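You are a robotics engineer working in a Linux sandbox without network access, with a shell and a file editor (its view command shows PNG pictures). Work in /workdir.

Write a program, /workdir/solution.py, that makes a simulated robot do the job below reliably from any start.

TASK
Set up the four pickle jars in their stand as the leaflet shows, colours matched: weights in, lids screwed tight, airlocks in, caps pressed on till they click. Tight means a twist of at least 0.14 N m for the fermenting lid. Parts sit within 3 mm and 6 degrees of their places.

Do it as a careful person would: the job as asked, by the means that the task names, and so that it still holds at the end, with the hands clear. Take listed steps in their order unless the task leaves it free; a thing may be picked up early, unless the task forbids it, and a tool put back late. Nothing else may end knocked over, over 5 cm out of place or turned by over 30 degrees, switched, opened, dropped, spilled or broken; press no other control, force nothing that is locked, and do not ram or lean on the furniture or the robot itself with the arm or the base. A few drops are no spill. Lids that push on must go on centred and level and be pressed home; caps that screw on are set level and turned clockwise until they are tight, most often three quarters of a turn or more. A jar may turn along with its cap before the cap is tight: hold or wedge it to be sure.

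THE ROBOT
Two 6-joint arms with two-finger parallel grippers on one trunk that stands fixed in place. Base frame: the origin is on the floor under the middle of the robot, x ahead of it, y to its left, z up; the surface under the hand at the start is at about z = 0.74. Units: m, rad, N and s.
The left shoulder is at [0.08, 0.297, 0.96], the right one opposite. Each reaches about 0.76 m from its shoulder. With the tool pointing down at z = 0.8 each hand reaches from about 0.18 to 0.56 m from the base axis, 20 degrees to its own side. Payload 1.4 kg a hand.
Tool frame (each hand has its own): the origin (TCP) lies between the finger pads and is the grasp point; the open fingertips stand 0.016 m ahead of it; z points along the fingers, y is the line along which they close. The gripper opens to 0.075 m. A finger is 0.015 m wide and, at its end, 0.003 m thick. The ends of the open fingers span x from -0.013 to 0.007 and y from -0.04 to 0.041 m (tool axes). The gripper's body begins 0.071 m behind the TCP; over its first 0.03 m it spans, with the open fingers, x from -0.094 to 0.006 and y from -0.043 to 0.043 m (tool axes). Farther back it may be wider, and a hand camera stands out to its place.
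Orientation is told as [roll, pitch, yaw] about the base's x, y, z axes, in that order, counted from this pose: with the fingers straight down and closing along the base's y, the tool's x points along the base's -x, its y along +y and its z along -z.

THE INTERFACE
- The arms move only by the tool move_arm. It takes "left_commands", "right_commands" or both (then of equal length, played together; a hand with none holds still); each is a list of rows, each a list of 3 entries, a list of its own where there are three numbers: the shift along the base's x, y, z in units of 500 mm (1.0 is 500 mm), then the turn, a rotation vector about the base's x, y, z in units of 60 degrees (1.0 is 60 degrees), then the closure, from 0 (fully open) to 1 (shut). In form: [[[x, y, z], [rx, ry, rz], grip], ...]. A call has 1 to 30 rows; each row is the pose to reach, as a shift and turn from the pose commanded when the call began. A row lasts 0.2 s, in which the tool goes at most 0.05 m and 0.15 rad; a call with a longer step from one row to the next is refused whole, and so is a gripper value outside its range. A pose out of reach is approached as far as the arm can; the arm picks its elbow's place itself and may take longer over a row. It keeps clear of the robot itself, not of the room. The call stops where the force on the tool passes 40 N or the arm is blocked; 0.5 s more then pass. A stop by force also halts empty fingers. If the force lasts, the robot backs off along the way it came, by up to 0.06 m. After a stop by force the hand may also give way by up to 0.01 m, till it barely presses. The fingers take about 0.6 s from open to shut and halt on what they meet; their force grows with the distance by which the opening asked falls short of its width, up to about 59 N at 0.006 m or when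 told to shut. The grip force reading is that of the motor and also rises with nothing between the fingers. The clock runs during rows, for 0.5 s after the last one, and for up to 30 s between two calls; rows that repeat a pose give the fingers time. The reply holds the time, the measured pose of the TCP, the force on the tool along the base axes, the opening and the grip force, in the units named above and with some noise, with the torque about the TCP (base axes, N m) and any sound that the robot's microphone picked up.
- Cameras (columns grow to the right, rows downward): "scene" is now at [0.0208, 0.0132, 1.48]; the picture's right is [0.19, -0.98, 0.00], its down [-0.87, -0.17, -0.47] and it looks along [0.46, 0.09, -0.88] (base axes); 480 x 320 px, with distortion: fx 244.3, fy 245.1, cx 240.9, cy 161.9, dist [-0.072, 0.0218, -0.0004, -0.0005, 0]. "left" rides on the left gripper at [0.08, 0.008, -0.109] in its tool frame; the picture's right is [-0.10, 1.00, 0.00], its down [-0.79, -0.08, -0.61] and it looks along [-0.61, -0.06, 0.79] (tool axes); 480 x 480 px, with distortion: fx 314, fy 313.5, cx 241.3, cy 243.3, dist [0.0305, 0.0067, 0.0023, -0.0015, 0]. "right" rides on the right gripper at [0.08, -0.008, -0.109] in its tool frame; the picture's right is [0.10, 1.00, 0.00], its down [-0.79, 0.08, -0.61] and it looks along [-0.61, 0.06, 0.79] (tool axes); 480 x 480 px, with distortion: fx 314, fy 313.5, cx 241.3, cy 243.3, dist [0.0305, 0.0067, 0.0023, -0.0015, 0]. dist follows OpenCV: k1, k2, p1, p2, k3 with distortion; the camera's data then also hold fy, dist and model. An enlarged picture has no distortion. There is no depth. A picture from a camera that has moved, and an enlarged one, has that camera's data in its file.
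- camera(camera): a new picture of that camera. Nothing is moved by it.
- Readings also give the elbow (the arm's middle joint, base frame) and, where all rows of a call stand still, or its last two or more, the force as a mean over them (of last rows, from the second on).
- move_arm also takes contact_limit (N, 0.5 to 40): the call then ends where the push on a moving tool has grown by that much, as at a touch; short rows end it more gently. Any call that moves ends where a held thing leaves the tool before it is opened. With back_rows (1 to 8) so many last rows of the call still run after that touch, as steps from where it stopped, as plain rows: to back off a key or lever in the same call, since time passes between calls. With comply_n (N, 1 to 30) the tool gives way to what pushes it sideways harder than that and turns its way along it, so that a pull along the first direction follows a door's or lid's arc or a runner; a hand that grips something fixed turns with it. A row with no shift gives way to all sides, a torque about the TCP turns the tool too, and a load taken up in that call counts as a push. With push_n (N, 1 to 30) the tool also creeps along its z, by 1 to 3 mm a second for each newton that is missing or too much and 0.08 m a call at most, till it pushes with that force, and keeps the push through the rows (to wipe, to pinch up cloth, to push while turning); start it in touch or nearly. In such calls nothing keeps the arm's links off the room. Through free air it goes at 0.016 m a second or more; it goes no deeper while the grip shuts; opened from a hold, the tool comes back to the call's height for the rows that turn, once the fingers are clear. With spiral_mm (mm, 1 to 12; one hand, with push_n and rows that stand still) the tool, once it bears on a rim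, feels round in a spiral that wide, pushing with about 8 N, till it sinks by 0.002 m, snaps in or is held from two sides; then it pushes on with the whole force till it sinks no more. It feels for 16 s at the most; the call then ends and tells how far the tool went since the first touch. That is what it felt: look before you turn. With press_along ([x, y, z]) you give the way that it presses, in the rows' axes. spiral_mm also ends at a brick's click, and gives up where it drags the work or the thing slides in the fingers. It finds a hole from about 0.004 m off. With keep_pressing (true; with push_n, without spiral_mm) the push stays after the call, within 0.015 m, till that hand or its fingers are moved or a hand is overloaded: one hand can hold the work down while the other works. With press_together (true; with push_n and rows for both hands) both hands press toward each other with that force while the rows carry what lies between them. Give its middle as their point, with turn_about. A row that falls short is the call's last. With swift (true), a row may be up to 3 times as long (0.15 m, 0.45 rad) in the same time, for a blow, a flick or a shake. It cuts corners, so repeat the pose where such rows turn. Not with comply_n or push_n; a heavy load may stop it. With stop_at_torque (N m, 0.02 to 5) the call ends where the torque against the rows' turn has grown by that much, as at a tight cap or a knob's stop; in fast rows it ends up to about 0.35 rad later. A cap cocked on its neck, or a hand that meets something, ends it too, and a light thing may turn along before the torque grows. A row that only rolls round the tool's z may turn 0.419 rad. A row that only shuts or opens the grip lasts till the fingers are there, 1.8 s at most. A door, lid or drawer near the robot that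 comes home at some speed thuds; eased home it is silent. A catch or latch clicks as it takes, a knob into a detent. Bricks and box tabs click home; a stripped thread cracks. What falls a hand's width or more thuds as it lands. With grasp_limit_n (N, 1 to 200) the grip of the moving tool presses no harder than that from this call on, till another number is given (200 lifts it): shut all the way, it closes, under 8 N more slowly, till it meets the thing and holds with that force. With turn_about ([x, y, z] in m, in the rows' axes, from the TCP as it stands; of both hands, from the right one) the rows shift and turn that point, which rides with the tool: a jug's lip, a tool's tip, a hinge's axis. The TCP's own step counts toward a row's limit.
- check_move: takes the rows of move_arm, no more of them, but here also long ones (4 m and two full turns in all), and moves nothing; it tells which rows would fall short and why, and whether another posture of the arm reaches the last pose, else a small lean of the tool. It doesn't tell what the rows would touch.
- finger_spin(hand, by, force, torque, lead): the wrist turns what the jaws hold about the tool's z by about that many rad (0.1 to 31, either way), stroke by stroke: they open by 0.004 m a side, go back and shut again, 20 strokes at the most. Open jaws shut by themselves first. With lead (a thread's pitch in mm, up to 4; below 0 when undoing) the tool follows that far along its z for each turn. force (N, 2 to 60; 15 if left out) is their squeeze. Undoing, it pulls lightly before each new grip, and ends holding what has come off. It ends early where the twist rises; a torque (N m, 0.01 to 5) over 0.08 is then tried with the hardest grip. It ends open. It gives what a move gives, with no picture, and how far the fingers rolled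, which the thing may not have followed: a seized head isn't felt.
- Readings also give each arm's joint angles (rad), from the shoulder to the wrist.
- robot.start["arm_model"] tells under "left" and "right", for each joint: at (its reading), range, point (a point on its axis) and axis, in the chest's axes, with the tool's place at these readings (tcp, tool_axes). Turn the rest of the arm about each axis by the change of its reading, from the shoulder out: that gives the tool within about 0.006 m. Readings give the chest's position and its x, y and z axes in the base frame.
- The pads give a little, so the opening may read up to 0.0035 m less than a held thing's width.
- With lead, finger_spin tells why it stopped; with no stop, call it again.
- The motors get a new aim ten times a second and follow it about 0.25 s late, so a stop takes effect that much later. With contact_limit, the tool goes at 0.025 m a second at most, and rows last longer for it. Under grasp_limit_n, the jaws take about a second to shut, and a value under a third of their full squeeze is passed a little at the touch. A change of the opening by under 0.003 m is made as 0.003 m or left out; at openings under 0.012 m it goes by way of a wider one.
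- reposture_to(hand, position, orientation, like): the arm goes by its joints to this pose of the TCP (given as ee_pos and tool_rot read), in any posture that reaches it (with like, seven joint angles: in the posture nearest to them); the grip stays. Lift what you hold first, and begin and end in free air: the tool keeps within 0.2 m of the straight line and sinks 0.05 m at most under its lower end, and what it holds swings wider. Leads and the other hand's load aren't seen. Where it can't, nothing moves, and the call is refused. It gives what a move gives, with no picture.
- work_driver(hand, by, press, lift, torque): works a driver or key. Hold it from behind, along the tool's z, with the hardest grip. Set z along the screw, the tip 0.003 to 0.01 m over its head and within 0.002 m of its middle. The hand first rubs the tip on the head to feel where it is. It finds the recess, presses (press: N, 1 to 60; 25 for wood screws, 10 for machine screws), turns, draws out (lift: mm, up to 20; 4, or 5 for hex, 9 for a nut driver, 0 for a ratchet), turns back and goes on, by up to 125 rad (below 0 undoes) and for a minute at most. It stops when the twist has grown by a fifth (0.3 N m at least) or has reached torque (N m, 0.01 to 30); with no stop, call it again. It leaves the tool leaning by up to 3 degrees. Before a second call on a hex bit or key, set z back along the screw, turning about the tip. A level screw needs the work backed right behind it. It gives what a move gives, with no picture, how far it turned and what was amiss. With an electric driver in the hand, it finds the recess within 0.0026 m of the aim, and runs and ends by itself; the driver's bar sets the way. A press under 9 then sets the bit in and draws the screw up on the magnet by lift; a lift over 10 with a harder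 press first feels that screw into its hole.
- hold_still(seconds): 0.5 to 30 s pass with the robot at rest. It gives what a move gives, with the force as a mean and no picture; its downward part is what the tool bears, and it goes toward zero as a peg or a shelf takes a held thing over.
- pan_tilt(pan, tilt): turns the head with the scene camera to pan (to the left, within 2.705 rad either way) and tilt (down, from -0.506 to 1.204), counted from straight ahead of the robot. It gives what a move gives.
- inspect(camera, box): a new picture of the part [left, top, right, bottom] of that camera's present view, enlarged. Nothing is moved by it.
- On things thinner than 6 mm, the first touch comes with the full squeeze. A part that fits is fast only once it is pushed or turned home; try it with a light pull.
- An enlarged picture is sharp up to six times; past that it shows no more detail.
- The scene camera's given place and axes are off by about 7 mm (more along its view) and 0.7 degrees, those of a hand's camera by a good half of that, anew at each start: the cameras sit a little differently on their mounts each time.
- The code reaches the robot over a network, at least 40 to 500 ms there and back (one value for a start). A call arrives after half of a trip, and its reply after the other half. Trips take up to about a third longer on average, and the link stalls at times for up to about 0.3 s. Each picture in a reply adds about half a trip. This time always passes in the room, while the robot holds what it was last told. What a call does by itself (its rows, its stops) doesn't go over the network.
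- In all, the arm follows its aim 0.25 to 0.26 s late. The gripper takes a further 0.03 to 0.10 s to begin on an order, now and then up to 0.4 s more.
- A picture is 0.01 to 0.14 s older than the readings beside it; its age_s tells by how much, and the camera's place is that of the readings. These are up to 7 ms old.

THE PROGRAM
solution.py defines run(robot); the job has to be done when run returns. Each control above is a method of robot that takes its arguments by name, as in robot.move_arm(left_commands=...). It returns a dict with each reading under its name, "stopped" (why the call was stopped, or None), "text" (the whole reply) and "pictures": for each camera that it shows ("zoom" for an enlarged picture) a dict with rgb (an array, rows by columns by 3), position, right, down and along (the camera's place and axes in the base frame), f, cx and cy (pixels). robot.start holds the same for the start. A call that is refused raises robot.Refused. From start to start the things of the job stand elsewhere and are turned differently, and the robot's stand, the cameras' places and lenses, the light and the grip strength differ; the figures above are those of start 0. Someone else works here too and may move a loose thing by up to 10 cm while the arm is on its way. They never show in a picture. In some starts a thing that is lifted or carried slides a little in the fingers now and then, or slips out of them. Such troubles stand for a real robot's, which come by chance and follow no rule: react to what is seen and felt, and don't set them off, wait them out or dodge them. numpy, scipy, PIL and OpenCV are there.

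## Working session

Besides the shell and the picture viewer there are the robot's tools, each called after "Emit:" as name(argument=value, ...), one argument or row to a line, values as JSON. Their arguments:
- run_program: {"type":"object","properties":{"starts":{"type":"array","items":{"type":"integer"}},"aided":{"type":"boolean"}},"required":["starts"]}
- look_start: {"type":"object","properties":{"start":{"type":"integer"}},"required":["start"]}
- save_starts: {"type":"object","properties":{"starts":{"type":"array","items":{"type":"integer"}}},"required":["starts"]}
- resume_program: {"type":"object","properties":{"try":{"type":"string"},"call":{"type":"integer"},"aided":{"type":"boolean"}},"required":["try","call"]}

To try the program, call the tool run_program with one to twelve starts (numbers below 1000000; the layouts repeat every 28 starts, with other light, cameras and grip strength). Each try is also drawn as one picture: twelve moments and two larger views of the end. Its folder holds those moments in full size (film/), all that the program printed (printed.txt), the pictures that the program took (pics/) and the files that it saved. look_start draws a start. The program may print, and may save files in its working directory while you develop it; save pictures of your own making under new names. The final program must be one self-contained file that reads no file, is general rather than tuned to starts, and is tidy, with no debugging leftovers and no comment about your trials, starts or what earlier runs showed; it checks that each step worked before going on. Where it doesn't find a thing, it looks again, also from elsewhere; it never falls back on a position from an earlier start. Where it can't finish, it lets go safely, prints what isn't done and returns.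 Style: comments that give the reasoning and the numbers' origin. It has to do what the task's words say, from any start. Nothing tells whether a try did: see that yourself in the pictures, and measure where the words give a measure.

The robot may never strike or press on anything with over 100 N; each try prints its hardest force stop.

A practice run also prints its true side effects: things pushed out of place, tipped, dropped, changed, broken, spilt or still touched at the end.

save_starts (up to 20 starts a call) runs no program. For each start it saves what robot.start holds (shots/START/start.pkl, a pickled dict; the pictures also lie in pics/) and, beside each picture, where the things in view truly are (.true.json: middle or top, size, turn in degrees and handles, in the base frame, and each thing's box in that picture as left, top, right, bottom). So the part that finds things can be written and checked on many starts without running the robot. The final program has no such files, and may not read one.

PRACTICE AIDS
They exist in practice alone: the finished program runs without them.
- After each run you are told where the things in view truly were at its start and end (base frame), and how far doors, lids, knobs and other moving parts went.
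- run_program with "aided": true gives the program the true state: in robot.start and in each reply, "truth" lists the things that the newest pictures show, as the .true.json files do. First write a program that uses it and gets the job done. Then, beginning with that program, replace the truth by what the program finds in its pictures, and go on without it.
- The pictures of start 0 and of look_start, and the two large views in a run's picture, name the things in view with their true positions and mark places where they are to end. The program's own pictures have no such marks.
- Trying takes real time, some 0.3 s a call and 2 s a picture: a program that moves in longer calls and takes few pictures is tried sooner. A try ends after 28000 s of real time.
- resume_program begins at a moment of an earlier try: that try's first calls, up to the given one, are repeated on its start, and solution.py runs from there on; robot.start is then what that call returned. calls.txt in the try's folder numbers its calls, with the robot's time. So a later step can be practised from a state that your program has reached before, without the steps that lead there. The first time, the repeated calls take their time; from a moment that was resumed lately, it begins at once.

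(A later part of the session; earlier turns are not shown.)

```bash
cd /workdir && wc src/*.py && cat src/a_base.py src/d_model.py src/e_world.py
```

```text
    75    248   1989 src/a_base.py
   155   1129   7617 src/b_shapes.py
   171   1035   8968 src/c_vision.py
   106    775   5442 src/d_model.py
   283   1466  12767 src/e_world.py
   387   2760  23529 src/f_survey.py
   169   1118   9077 src/g_control.py
   330   2516  19980 src/h_plan.py
   535   2915  26659 src/i_job.py
  2211  13962 116028 total
import collections
import copy
import functools
import itertools

import cv2
import numpy as np
from scipy.spatial.transform import Rotation

TABLE_Z = 0.74
UP = np.array([0.0, 0.0, 1.0])
EYE = np.eye(3)
DEG = np.pi / 180
COLOURS = ("green", "red", "yellow", "purple")  # the stand's labels, in their order
TOOL_DOWN = np.diag([-1.0, 1.0, -1.0])  # the tool's axes at roll = pitch = yaw = 0


def rot(vector):
    return Rotation.from_rotvec(vector).as_matrix()


def rotvec(matrix):
    return Rotation.from_matrix(matrix).as_rotvec()


def norm(vector):
    return float(np.linalg.norm(vector))


def unit(vectors):
    return vectors / (np.linalg.norm(vectors, axis=-1, keepdims=True) + 1e-12)


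def skew(v):
    return np.array([[0, -v[2], v[1]], [v[2], 0, -v[0]], [-v[1], v[0], 0.0]])


def swing(a, b):
    """The smallest turn (a rotation vector) that takes direction a to direction b."""
    axis = np.cross(a, b)
    return unit(axis) * np.arctan2(norm(axis), a @ b)


class Pose:
    """A rigid frame: origin p and axes R (in columns)."""

    def __init__(self, p=(0, 0, 0), R=EYE):
        self.p, self.R = np.array(p, float), np.array(R, float)

    def __matmul__(self, other):
        return Pose(self.p + self.R @ other.p, self.R @ other.R)

    def __call__(self, points):
        return np.asarray(points) @ self.R.T + self.p

    @property
    def z(self):
        return self.R[:, 2]

    def inv(self):
        return Pose(-self.R.T @ self.p, self.R.T)

    def moved(self, shift, turn=None):
        """Shifted, and turned about its own origin; both in the outer frame's axes."""
        return Pose(self.p + shift, self.R if turn is None else rot(turn) @ self.R)

    def nudged(self, twist):
        return self.moved(twist[:3], twist[3:])

    def twist_to(self, other):
        return np.r_[other.p - self.p, rotvec(other.R @ self.R.T)]

    def turned_about(self, point, turn):
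        R = rot(turn)
        return Pose(point + R @ (self.p - point), R @ self.R)


# ------------------------------------------------------------------------------------------------
# The arm's geometry. Lengths and ranges are those of robot.start["arm_model"], without its idle
# third joint: shoulder yaw, shoulder pitch, elbow, wrist pitch, wrist yaw, roll.
# ------------------------------------------------------------------------------------------------

SIDE = {"left": -1, "right": 1}
SHOULDER_AHEAD, UPPER_ARM, FOREARM, WRIST_DROP = 0.02, 0.264, np.array([0.245, 0, 0.06]), 0.074
WRIST_IN_TOOL = np.array([-0.044, 0, -0.1663])
# The ends of travel (the elbow is stretched at 0.24 rad), and the bounds that plans keep to.
END_LOW, END_HIGH = np.array([-2.55, -1.52, 0.28, -1.52, 0.05, -2.04]), np.array([2.55, 2.04, 3.04, 1.525, 3.09, 2.04])
JOINT_LOW, JOINT_HIGH = END_LOW + 0.14, END_HIGH - [0.14, 0.1, 0.14, 0.04, 0.14, 0.1]
MASSES = np.array([1.25, 0.6, 0.75, 0.6])  # kg, lumped at elbow, wrist pitch, wrist yaw and hand
FULL_WIDTH = 0.075
FINGERTIP = np.array([0.0055, 0.00135, 0.016])  # its y counts from the finger's inner face
# A finger's sloping edge (z, x), from a picture of the hand's side; its other edge is straight.
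FINGER_EDGE = ((0.016, -0.005), (0.008, -0.013), (0.0, -0.021), (-0.01, -0.031), (-0.02, -0.041), (-0.033, -0.059), (-0.046, -0.092))


def about(axis, angle):
    """A turn about the x, y or z axis (0, 1, 2)."""
    R = np.eye(3)
    i, j = (axis + 1) % 3, (axis + 2) % 3
    R[i, i] = R[j, j] = np.cos(angle)
    R[j, i] = np.sin(angle)
    R[i, j] = -R[j, i]
    return R


def yaw_axis(hand):
    return np.array([0.06, -0.3 * SIDE[hand], 0.96])


class Posture:
    """Where the joints and the tool are at these joint angles."""

    def __init__(self, hand, q):
        self.q, s = q, SIDE[hand]
        yawed = about(2, s * q[0])
        upper = yawed @ about(1, q[1])
        fore = upper @ about(1, q[2] - np.pi / 2)
        pitched = fore @ about(1, q[3] - np.pi / 2)
        swung = pitched @ about(0, -s * (q[4] - np.pi / 2))
        self.points = np.cumsum([yaw_axis(hand), yawed[:, 0] * SHOULDER_AHEAD, upper[:, 2] * UPPER_ARM,
                                 fore @ FOREARM, -pitched[:, 2] * WRIST_DROP, np.zeros(3)], axis=0)
        self.axes = np.array([s * UP] + [yawed[:, 1]] * 3 + [-s * pitched[:, 0], -s * swung[:, 2]])
        R = swung @ about(2, -s * q[5]) @ TOOL_DOWN
        self.tool = Pose(self.points[5] - R @ WRIST_IN_TOOL, R)

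    def slopes(self, point):
        """The twist at a point of the tool for a radian of each joint (in columns)."""
        return np.vstack([np.cross(self.axes, point - self.points).T, self.axes.T])

    def gravity(self, load):
        """Gravity's torque about each joint, with a load (N) at the TCP."""
        places = np.vstack([self.points[2:5], (self.points[5] + self.tool.p) / 2, self.tool.p])
        beyond = np.arange(6)[:, None] <= np.array([1, 2, 3, 5, 5])
        levers = ((places - self.points[:, None]) * (beyond * np.r_[9.81 * MASSES, load])[..., None]).sum(1)
        return self.axes[:, 1] * levers[:, 0] - self.axes[:, 0] * levers[:, 1]


def joints_for(hand, tool):
    """The joint angles, elbow up, that give this pose; a pose too far away stretches the elbow."""
    s = SIDE[hand]
    wrist = tool(WRIST_IN_TOOL) - yaw_axis(hand)
    yaw = np.arctan2(wrist[1], wrist[0])
    R = about(2, -yaw) @ tool.R
    sway, pitch = np.arcsin(np.clip(R[1, 2], -1, 1)), np.arctan2(-R[0, 2], -R[2, 2])
    out = np.hypot(*wrist[:2]) - SHOULDER_AHEAD + WRIST_DROP * np.sin(pitch)
    up = wrist[2] + WRIST_DROP * np.cos(pitch)
    fore = norm(FOREARM)
    bend = np.arccos(np.clip((out ** 2 + up ** 2 - UPPER_ARM ** 2 - fore ** 2) / (2 * UPPER_ARM * fore), -1, 1))
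    shoulder = np.arctan2(out, up) - np.arctan2(fore * np.sin(bend), UPPER_ARM + fore * np.cos(bend))
    elbow = bend + np.arctan2(FOREARM[2], FOREARM[0])
    rest = about(0, -sway) @ about(1, -pitch) @ R @ TOOL_DOWN
    return np.array([s * yaw, shoulder, elbow, pitch + np.pi - shoulder - elbow, np.pi / 2 - s * sway,
                     -s * np.arctan2(rest[1, 0], rest[0, 0])])


def leaning(heading, tilt):
    """Tool axes with the fingers closing level, and leaning by tilt from straight down toward heading."""
    return about(2, heading) @ about(1, -tilt) @ TOOL_DOWN


def lattice(xs, ys, zs):
    return np.array(list(itertools.product(xs, ys, zs)), float)


def finger_points(width, side, margin=0.0):
    """Points along the edges of one finger, a wedge that grows from its tip, in the tool's frame."""
    rings = []
    for z, back in FINGER_EDGE:
        xs = np.linspace(back - margin, 0.007 + margin, 2 + int(-back / 0.018))
        ys = width / 2 + np.array([-margin, 0.003 + 0.33 * (0.016 - z) + margin])
        rings.append(lattice(xs, side * ys, [z + margin]))
    return np.vstack(rings)


# The gripper's body, the camera and its stalk, as points on their hulls, from the same picture.
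BODY = np.vstack([lattice(np.linspace(-0.096, 0.007, 6), np.linspace(-0.063, 0.063, 7), [-0.056]),
                  lattice(np.linspace(-0.096, 0.007, 4), (-0.04, 0, 0.04), [-0.085])])
CAMERA = np.array([(x, y, z) for x, z in ((0.068, -0.122), (0.084, -0.105), (0.1, -0.119), (0.084, -0.135)) for y in (-0.02, 0.02)])
BRACKET = lattice((-0.015, 0.005, 0.025, 0.045), (-0.012, 0.012), (-0.115, -0.127))
LINK_RADIUS = 0.045
PLATE = lattice((0.1, 0.17), (-0.38, 0.38), (0.83, 0.853))  # the front of the plate that carries the arms


# ------------------------------------------------------------------------------------------------
# One Kalman filter holds all that is uncertain: the cameras' mounts, how each arm truly differs
# from its readings, and where each thing is, on the table or in a hand.
# ------------------------------------------------------------------------------------------------

def carried(slopes, offset):
    """Twists of a rigid body (in columns), told at a point that lies offset from the former one."""
    return np.vstack([slopes[:3] - skew(offset) @ slopes[3:], slopes[3:]])


def both(R):
    return np.kron(np.eye(2), R)


def spread(across, up, tilt, spin=0.0):
    return np.diag(np.square([across, across, up, tilt, tilt, spin]))


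class Belief:
    SIZE = 6 + 2 * 30 + 21 * 6  # the head, two arms, the stand and twenty parts

    def __init__(self):
        self.parts, self.used, self.cov = [], 0, np.zeros((self.SIZE, self.SIZE))

    def add(self, part, sigmas):
        slot = slice(self.used, self.used + len(sigmas))
        self.cov[slot, slot] = np.diag(np.square(sigmas))
        self.parts.append(part)
        self.used = slot.stop
        return slot

    def slopes(self, slot, block):
        slopes = np.zeros((len(block), self.SIZE))
        slopes[:, slot] = block
        return slopes

    def fade(self, slot, keep, fresh):
        """Keep that share of each of these errors, and add this covariance."""
        self.cov[slot] *= np.reshape(keep, (-1, 1))
        self.cov[:, slot] *= keep
        self.cov[slot, slot] += fresh

    def define(self, slot, slopes, fresh):
        """These errors are from now on slopes @ errors, plus new ones of this covariance."""
        rows = slopes @ self.cov
        self.cov[slot], self.cov[:, slot] = rows, rows.T
        self.cov[slot, slot] = rows @ slopes.T + fresh

    def update(self, slopes, information, pull):
        """Take in a measurement of slopes @ errors; pull is information @ what was measured."""
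        cross = self.cov @ slopes.T
        gain = cross @ np.linalg.inv(np.eye(len(pull)) + information @ slopes @ cross)
        change = gain @ pull
        self.cov -= gain @ information @ cross.T
        self.cov = (self.cov + self.cov.T) / 2
        for part in self.parts:
            part.correct(change[part.slot])


class Head:
    """The scene camera. The head stays still, so its error is one twist."""
    hand = "scene"

    def __init__(self, belief, data):
        self.belief, self.pose = belief, Picture(data).told
        self.f, self.centre, self.bend = data["f"], np.array([data["cx"], data["cy"]]), data["dist"][:2]
        self.size = np.array(data["rgb"].shape[1::-1])
        self.slot = belief.add(self, [0.008] * 3 + [0.8 * DEG] * 3)
        self.gain = np.ones(3)

    def correct(self, change):
        self.pose = self.pose.nudged(change)

    def view(self):
        return self.pose, self.belief.slopes(self.slot, np.eye(6))

    def box(self, point, zoom):
        """The part of the plain, distorted picture that lies round a point."""
        local = self.pose.inv()(point)
        flat = local[:2] / local[2]
        pixel = self.centre + self.f * flat * np.polyval([self.bend[1], self.bend[0], 1], flat @ flat)
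        half = self.size / (2 * zoom)
        pixel = np.clip(pixel, half, self.size - half)
        return [int(v) for v in np.r_[pixel - half, pixel + half]]


class Thing:
    """local is its pose in the frame of its parent: the base, the hand that holds it, or what it is seated on."""

    def __init__(self, belief, kind, colour=None):
        self.belief, self.kind, self.colour = belief, kind, colour
        self.slot = belief.add(self, np.zeros(6))
        self.local = self.parent = None  # local is None while the thing is not found
        self.seat, self.fast = None, False  # the colour of its place once it is there; screwed or clicked home
        self.turned = 0.0  # how far it has been screwed on

    def __str__(self):
        return " ".join(filter(None, (self.colour, self.kind)))

    def correct(self, change):
        if self.local is not None:
            self.local = self.local.nudged(change)

    @property
    def holder(self):
        return self.parent if isinstance(self.parent, ArmModel) else None

    @property
    def pose(self):
        return self.local if self.parent is None else self.parent.pose @ self.local

    @property
    def middle(self):
        return self.pose(UP * HEIGHT.get(self.kind, 0.0) / 2)

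    def frame(self):
        """Its pose, and how that changes with the errors."""
        if self.parent is None:
            return self.local, self.belief.slopes(self.slot, np.eye(6))
        origin, slopes = self.parent.frame()
        pose = origin @ self.local
        return pose, carried(slopes, pose.p - origin.p) + self.belief.slopes(self.slot, both(origin.R))

    def put(self, pose, doubt, parent=None):
        """It is now at this pose; doubt is the covariance against its parent. Both in the base frame."""
        self.parent, self.local = parent, pose if parent is None else parent.pose.inv() @ pose
        self.loosen(doubt, 0.0)

    def leave(self, pose, doubt):
        """It is let go on the table at this pose, and keeps the errors of the hand that held it."""
        origin, slopes = self.parent.frame()
        self.parent, self.local = None, pose
        self.belief.define(self.slot, carried(slopes, pose.p - origin.p), doubt)

    def forget(self):
        self.local, self.parent, self.seat, self.fast = None, None, None, False

    def loosen(self, doubt, keep=1.0):
        axes = np.eye(6) if self.parent is None else both(self.parent.pose.R)
        self.belief.fade(self.slot, keep, axes.T @ doubt @ axes)

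    def freedom(self):
        """The covariance of the ways in which it can have shifted since it was last seen."""
        if self.parent is None:
            return sliding(self.kind, self.local, 0.003)
        return spread(0.003, 0.003, 2 * DEG) if self.holder else spread(0.0007, 0.0003, 0.3 * DEG)


def is_lying(pose):
    return abs(pose.z[2]) < 0.7


def sliding(kind, pose, shift):
    """The covariance of a thing that rests on the table; turning shows only on long ones."""
    turns = kind == "stand" or is_lying(pose)
    return spread(shift, 1e-4, 0.1 * DEG, turns * shift / (0.2 if kind == "stand" else 0.03))


class ArmModel:
    """Where a hand truly is. errors: a twist of the arm's base, each joint's offset, its give under
    torque, and a play that is new whenever that joint has moved. Spreads are from calibration."""
    PLAY = np.array([0.12, 0.07, 0.07, 0.1, 0.1, 0.1]) * DEG

    def __init__(self, belief, hand, reading):
        self.belief, self.hand, self.load, self.gain = belief, hand, 0.0, np.ones(3)
        self.errors, self.tips = np.zeros(24), []
        self.errors[4] = -1.0 * DEG
        self.errors[12:18] = np.array([0, 0.04, 0.08, 0.3, 0.15, 0.15]) * DEG
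        sigmas = np.r_[0.012, 0.005, 0.005, np.array([0.4, 0.5, 0.4, 0.6, 0.6, 0.6, 2.8, 2.8, 2.8]) * DEG,
                       0.6 * self.errors[12:18], self.PLAY, [0.004] * 3, [0.4 * DEG] * 3]
        self.slot = belief.add(self, sigmas)
        self.q = joints_for(hand, self.read_pose(reading))
        self.mount = self.read_pose(reading).inv() @ Picture(reading["pictures"][hand]).told
        self.read(reading)

    def read_pose(self, reading):
        R = Rotation.from_euler("xyz", reading[self.hand + "_tool_rot"]).as_matrix()
        return Pose(reading[self.hand + "_ee_pos"], R @ TOOL_DOWN)

    def read(self, reading):
        q = joints_for(self.hand, self.read_pose(reading))
        keep = np.exp(-np.maximum(np.abs(q - self.q) - 0.001, 0) / 0.03)
        self.errors[18:] *= keep
        start = self.slot.start
        self.belief.fade(slice(start + 18, start + 24), keep, np.diag((1 - keep ** 2) * self.PLAY ** 2))
        self.q, self.width = q, reading[self.hand + "_width"]
        self.force, self.torque = (np.array(reading[self.hand + key]) for key in ("_ft_force", "_ft_torque"))
        self.correct(np.zeros(30))

    def correct(self, change):
        self.errors += change[:24]
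        self.mount = self.mount.nudged(change[24:])
        self.base = Pose().turned_about(yaw_axis(self.hand), self.errors[3:6]).moved(self.errors[:3])
        self.posture = Posture(self.hand, self.q + self.deflection(self.q))
        self.tool = self.base @ self.posture.tool

    @property
    def pose(self):
        return self.tool

    def deflection(self, q):
        return self.errors[6:12] + self.errors[12:18] * Posture(self.hand, q).gravity(self.load) + self.errors[18:]

    def joints(self, tool):
        """The readings at which the tool truly has this pose."""
        q = joints_for(self.hand, self.base.inv() @ tool)
        return q - self.deflection(q)

    def posture_for(self, tool, slack):
        """The arm's posture with the tool at this pose, or None if a joint is over slack beyond its bounds."""
        q = joints_for(self.hand, self.base.inv() @ tool)
        read = q - self.errors[6:12]
        if q[2] > JOINT_LOW[2] - slack and (read > JOINT_LOW - slack).all() and (read < JOINT_HIGH + slack).all():
            return Posture(self.hand, q)
        return None

    def frame(self):
        joint = both(self.base.R) @ self.posture.slopes(self.posture.tool.p)
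        block = np.c_[carried(np.eye(6), self.tool.p - yaw_axis(self.hand)), joint,
                      joint * self.posture.gravity(self.load), joint, np.zeros((6, 6))]
        return self.tool, self.belief.slopes(self.slot, block)

    def mount_slopes(self, block):
        return self.belief.slopes(slice(self.slot.stop - 6, self.slot.stop), block)

    def view(self):
        tool, slopes = self.frame()
        eye = tool @ self.mount
        return eye, carried(slopes, eye.p - tool.p) + self.mount_slopes(both(tool.R))

    def hulls(self, with_links):
        """Convex parts that may hide things from a camera."""
        parts = [self.tool(finger_points(self.width, side, 0.002)) for side in (1, -1)] + [self.tool(BODY)]
        if with_links:
            ball = LINK_RADIUS * unit(lattice(*[(-1, 0, 1)] * 3))
            joints = np.vstack([self.base(self.posture.points[1:5]), self.tool([-0.044, 0, -0.1])])
            parts += [self.tool(CAMERA), self.tool(BRACKET)]
            parts += [np.vstack([a + ball, b + ball]) for a, b in zip(joints, joints[1:])]
        return parts

    def fingertips(self):
        return self.tool(FINGERTIP * [[1, 1, 1], [1, -1, 1]] + np.outer([1, -1], [0, self.width / 2, 0]))

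    def find_fingertips(self, picture):
        """Pixels of the ends of the two dark fingers, or None."""
        grey = cv2.GaussianBlur(picture.rgb.max(2).astype(np.float32), (0, 0), 0.7)
        steps = np.arange(-0.014, 0.014, 1e-4)
        found = []
        for tip in self.fingertips():
            end, back = picture.project([tip, tip - 0.03 * self.tool.z])
            along = unit(end - back) * picture.f / ((tip - picture.pose.p) @ picture.pose.z)
            at = end + steps[:, None, None] * along + steps[:, None] * along[::-1] * [1, -1]
            patch = cv2.remap(grey, at.astype(np.float32), None, cv2.INTER_LINEAR)
            dark, light = np.percentile(patch[:30], 15), np.median(patch[-60:])
            labels = cv2.connectedComponents((patch < (dark + light) / 2).astype(np.uint8))[1]
            if light < 1.4 * dark or not labels[0].any():
                return None
            rows, columns = np.nonzero(labels == np.bincount(labels[0][labels[0] > 0]).argmax())
            last = rows > rows.max() - 15
            found.append(at[rows[last], columns[last]].mean(0))
        return np.array(found)

    def calibrate_mount(self, picture):
        """The open fingertips tie the camera to the fingers, once three pictures agree on where they show."""
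        pixels = self.find_fingertips(picture) if self.tips is not None and self.width > 0.0735 else None
        if pixels is None:
            return
        self.tips.append(pixels)
        alike = [each for each in self.tips if np.abs(each - pixels).max() < 1.2]
        if len(alike) < 3:
            return
        self.tips = None
        for _ in range(2):  # twice, since the first correction is too large to be linear
            eye = picture.pose = self.view()[0]
            tips = self.fingertips()
            expected = picture.project(tips)
            block = np.zeros((4, 6))
            for i, twist in enumerate(1e-4 * both(self.tool.R).T):
                picture.pose = eye.nudged(twist)
                block[:, i] = (picture.project(tips) - expected).ravel() / 1e-4
            self.belief.update(self.mount_slopes(block), np.eye(4), (np.mean(alike, axis=0) - expected).ravel())
```

```bash
cd /workdir && cat src/g_control.py
```

```text
# ------------------------------------------------------------------------------------------------
# Moving an arm. Its joints are soft springs with friction, so each command is the wanted angle,
# plus the lag that friction will cause, plus the wind-up that gives a wanted force.
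# ------------------------------------------------------------------------------------------------

STIFFNESS = np.array([80.0, 80, 80, 10, 10, 10])  # N m per rad, from pressing on the table
LAG, LAG_PER_TORQUE = np.array([3, 2.5, 1.5, 5, 3, 2.5]) * 1e-3, 1.1e-3  # rad, and rad per N m that the joint bears
SCATTER = np.array([1.5, 3, 4, 4, 2, 2]) * 1e-3  # rad: how exactly a joint stops, once it slips
MOST_STRAY = 0.13  # m between command and tool; the robot calls the arm blocked from about 0.15
SUBSETS = [list(some) for count in range(1, 7) for some in itertools.combinations(range(6), count)]


class Mishap(Exception):
    """A step did not go as planned; the job looks again and goes on from what it finds."""


class NoWay(Mishap):
    """There is no free way to a pose; nothing has moved."""


class Arm(ArmModel):
    def __init__(self, world, hand, reading):
        super().__init__(world.belief, hand, reading)
        self.world, self.aim, self.aim_known = world, self.read_pose(reading), True
        self.command, self.closure, self.push, self.sounds = self.q, 0.0, 0.0, ""
        self.held = self.grasp = None
        self.point = np.zeros(3)  # where, in the tool's frame, loads and pushes act
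        self.slant = 0.0  # how far a push may lean away from the wrist: newtons outward for each one down
        self.way = np.zeros(6)  # from -1 to 1: which way each joint is leaning on its friction
        self.friction = np.ones(6)  # of each joint, against the usual

    def send(self, commands, **options):
        """Play these joint commands, a row each, with more rows where a step would be too long."""
        poses, last = [], self.aim
        for command in commands:
            step = last.twist_to(Posture(self.hand, command).tool)
            parts = int(max(norm(step[:3]) / 0.042, norm(step[3:]) / 0.13)) + 1
            poses += [last.nudged(step * (i + 1) / parts) for i in range(parts)]
            last = poses[-1]
        self.command = commands[-1]
        for first in range(0, len(poses), 30):
            twists = [self.aim.twist_to(pose) for pose in poses[first:first + 30]]
            rows = [[list(twist[:3] / 0.5), list(twist[3:] / (60 * DEG)), self.closure] for twist in twists]
            reply = self.world.robot.move_arm(**{self.hand + "_commands": rows}, **options)
            self.world.read(reply)
            self.aim = self.aim.nudged(twists[-1])
            self.sounds += str(reply.get("heard", ""))
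            if reply["stopped"] or "out of reach" in reply["text"]:
                trace("STOP", reply["stopped"], self.width, self.force)
                self.aim, self.command, self.aim_known = self.read_pose(reply), self.q, False
                self.way[:] = self.push = self.slant = 0.0
                raise Mishap(f"the {self.hand} arm was stopped: {reply['stopped'] or 'out of reach'}")

    def wind_up(self, q, push):
        """What the joints need beyond q to bear the load, and to push down with so many newtons."""
        posture = Posture(self.hand, q)
        point = posture.tool(self.point)
        lever = point - posture.points[3]
        outward = unit(lever * [1, 1, 0]) * min(self.slant, norm(lever[:2]) / max(-lever[2], 0.01))
        return (self.load * UP + push * (outward - UP)) @ posture.slopes(point)[:3] / STIFFNESS

    def most_push(self):
        """Beyond this push the command lies so far off the tool that the arm counts as blocked."""
        stray = Posture(self.hand, self.q + self.wind_up(self.q, 20.0)).tool.p - Posture(self.hand, self.q).tool.p
        return 20.0 * MOST_STRAY / norm(stray)

    def drive(self, path, push=0.0, free=True):
        """Go through these joint readings. In free air, where the arm ends tells its friction."""
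        commands, last = [], self.q
        for q, force in zip(path, np.broadcast_to(push, len(path))):
            self.way = np.clip(self.way + (q - last) / 0.002, -1, 1)
            lag = LAG + LAG_PER_TORQUE * np.abs(Posture(self.hand, q).gravity(self.load))
            commands.append(np.clip(q + self.way * self.friction * lag + self.wind_up(q, force), END_LOW, END_HIGH))
            last, self.push = q, force
        record("from", self.hand, self.q, np.array(path), np.array(commands), self.load, push, free)
        self.send(commands + commands[-1:])
        self.slant *= self.push > 0
        record("to", self.hand, self.q, self.force, self.torque, self.way.copy())
        if free:
            short = np.clip((last - self.q) * np.trunc(self.way) / lag, -1, 1)
            self.friction = np.clip(self.friction + 0.1 * short, 0.5, 2.0)
        trace("  drive", self.hand, len(path), "short", np.round((last - self.q) * 1e3), "xyz", np.round((Posture(self.hand, last).tool.p - Posture(self.hand, self.q).tool.p) * 1e3, 1), "F", self.force, self.torque, "w", self.width, self.sounds)

    def follow(self, tools, **options):
        self.drive([self.joints(tool) for tool in tools], **options)

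    def paced(self, tools, most):
        """Near full stretch a short step of the tool is a long one of the elbow, and the joints lag unevenly.
        So poses are put in between where shoulder or elbow would turn by over most (rad) in a row."""
        steps = []
        for a, b in zip([self.tool] + tools, tools):
            count = 1 + int(min(5, np.abs(self.joints(b) - self.joints(a))[1:3].max() / most))
            steps += [a.nudged(a.twist_to(b) * (i + 1) / count) for i in range(count)]
        return steps

    def glide(self, goal, pace=0.012, **options):
        """A short, straight move of the tool, slower at both ends."""
        twist = self.tool.twist_to(goal)
        parts = eased(max(norm(twist[:3]) / pace, norm(twist[3:]) / 0.08))
        self.follow(self.paced([self.tool.nudged(twist * part) for part in parts], 5 * pace), **options)

    def shift(self, by, **options):
        self.glide(self.tool.moved(by), **options)

    def settle(self, local, goal, across, upright=0.002):
        """Bring a frame that rides with the tool (local) to goal, within across (m) sideways.

        A joint that slips stops a little anywhere, so only those are moved that gain more than they add."""
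        scale = 1 / np.array([across, across, upright, DEG, DEG, 3 * DEG])
        for _ in range(6):
            now = self.tool @ local
            error = scale * now.twist_to(goal)
            if norm(error) < 1.3:
                break
            slopes = scale[:, None] * self.posture.slopes(self.base.inv()(now.p))
            best, least = None, error @ error
            for some in SUBSETS:
                step = np.zeros(6)
                step[some] = np.linalg.lstsq(slopes[:, some], error, rcond=None)[0]
                cost = norm(error - slopes @ step) ** 2 + norm(slopes[:, some] * SCATTER[some]) ** 2 + step @ step / 0.05 ** 2
                if cost < least:
                    best, least = step, cost
            if best is None:
                break
            self.way = np.sign(best)
            self.drive([self.q + best])
        trace("  settled", np.round((self.tool @ local).twist_to(goal) * ([1e3] * 3 + [57] * 3), 1))

    def press(self, force):
        """Push straight down from where the tool is with so many newtons, changing by about 3 N a row."""
        self.way[:] = 0
        rows = 1 + int(abs(force - self.push) / 3)
        self.drive([self.q] * rows, push=np.linspace(self.push, force, rows + 1)[1:], free=False)

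    def sink(self, force):
        """Push down until the tool goes no deeper; going down uses the wind-up, so it is renewed."""
        for _ in range(5):
            height = self.tool.p[2]
            self.press(force)
            if height - self.tool.p[2] < 0.001:
                break

    def open_to(self, width):
        self.closure = float(np.clip(1 - width / FULL_WIDTH, 0, 1))
        self.send([self.command] * 3)

    def grip(self, force):
        self.closure = 1.0
        self.send([self.command] * 7, grasp_limit_n=force)

    def heard_click(self):
        return "snap" in self.sounds or "click" in self.sounds

    def find_aim(self):
        """After a stop, the commanded pose is known only roughly; a move by joints sets it anew."""
        if not self.aim_known:
            self.aim = Posture(self.hand, self.q).tool
            angles = Rotation.from_matrix(self.aim.R @ TOOL_DOWN).as_euler("xyz")
            self.world.read(self.world.robot.reposture_to(hand=self.hand, position=list(self.aim.p), orientation=list(angles)))
            self.aim_known = True


def eased(steps):
    """Shares of a way, about that many, closer together at both ends."""
    count = int(np.ceil(steps * 1.3 + 0.5))
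    part = np.arange(1, count + 1) / count
    return part - 0.6 * np.sin(2 * np.pi * part) / (2 * np.pi) * (count > 2)
```

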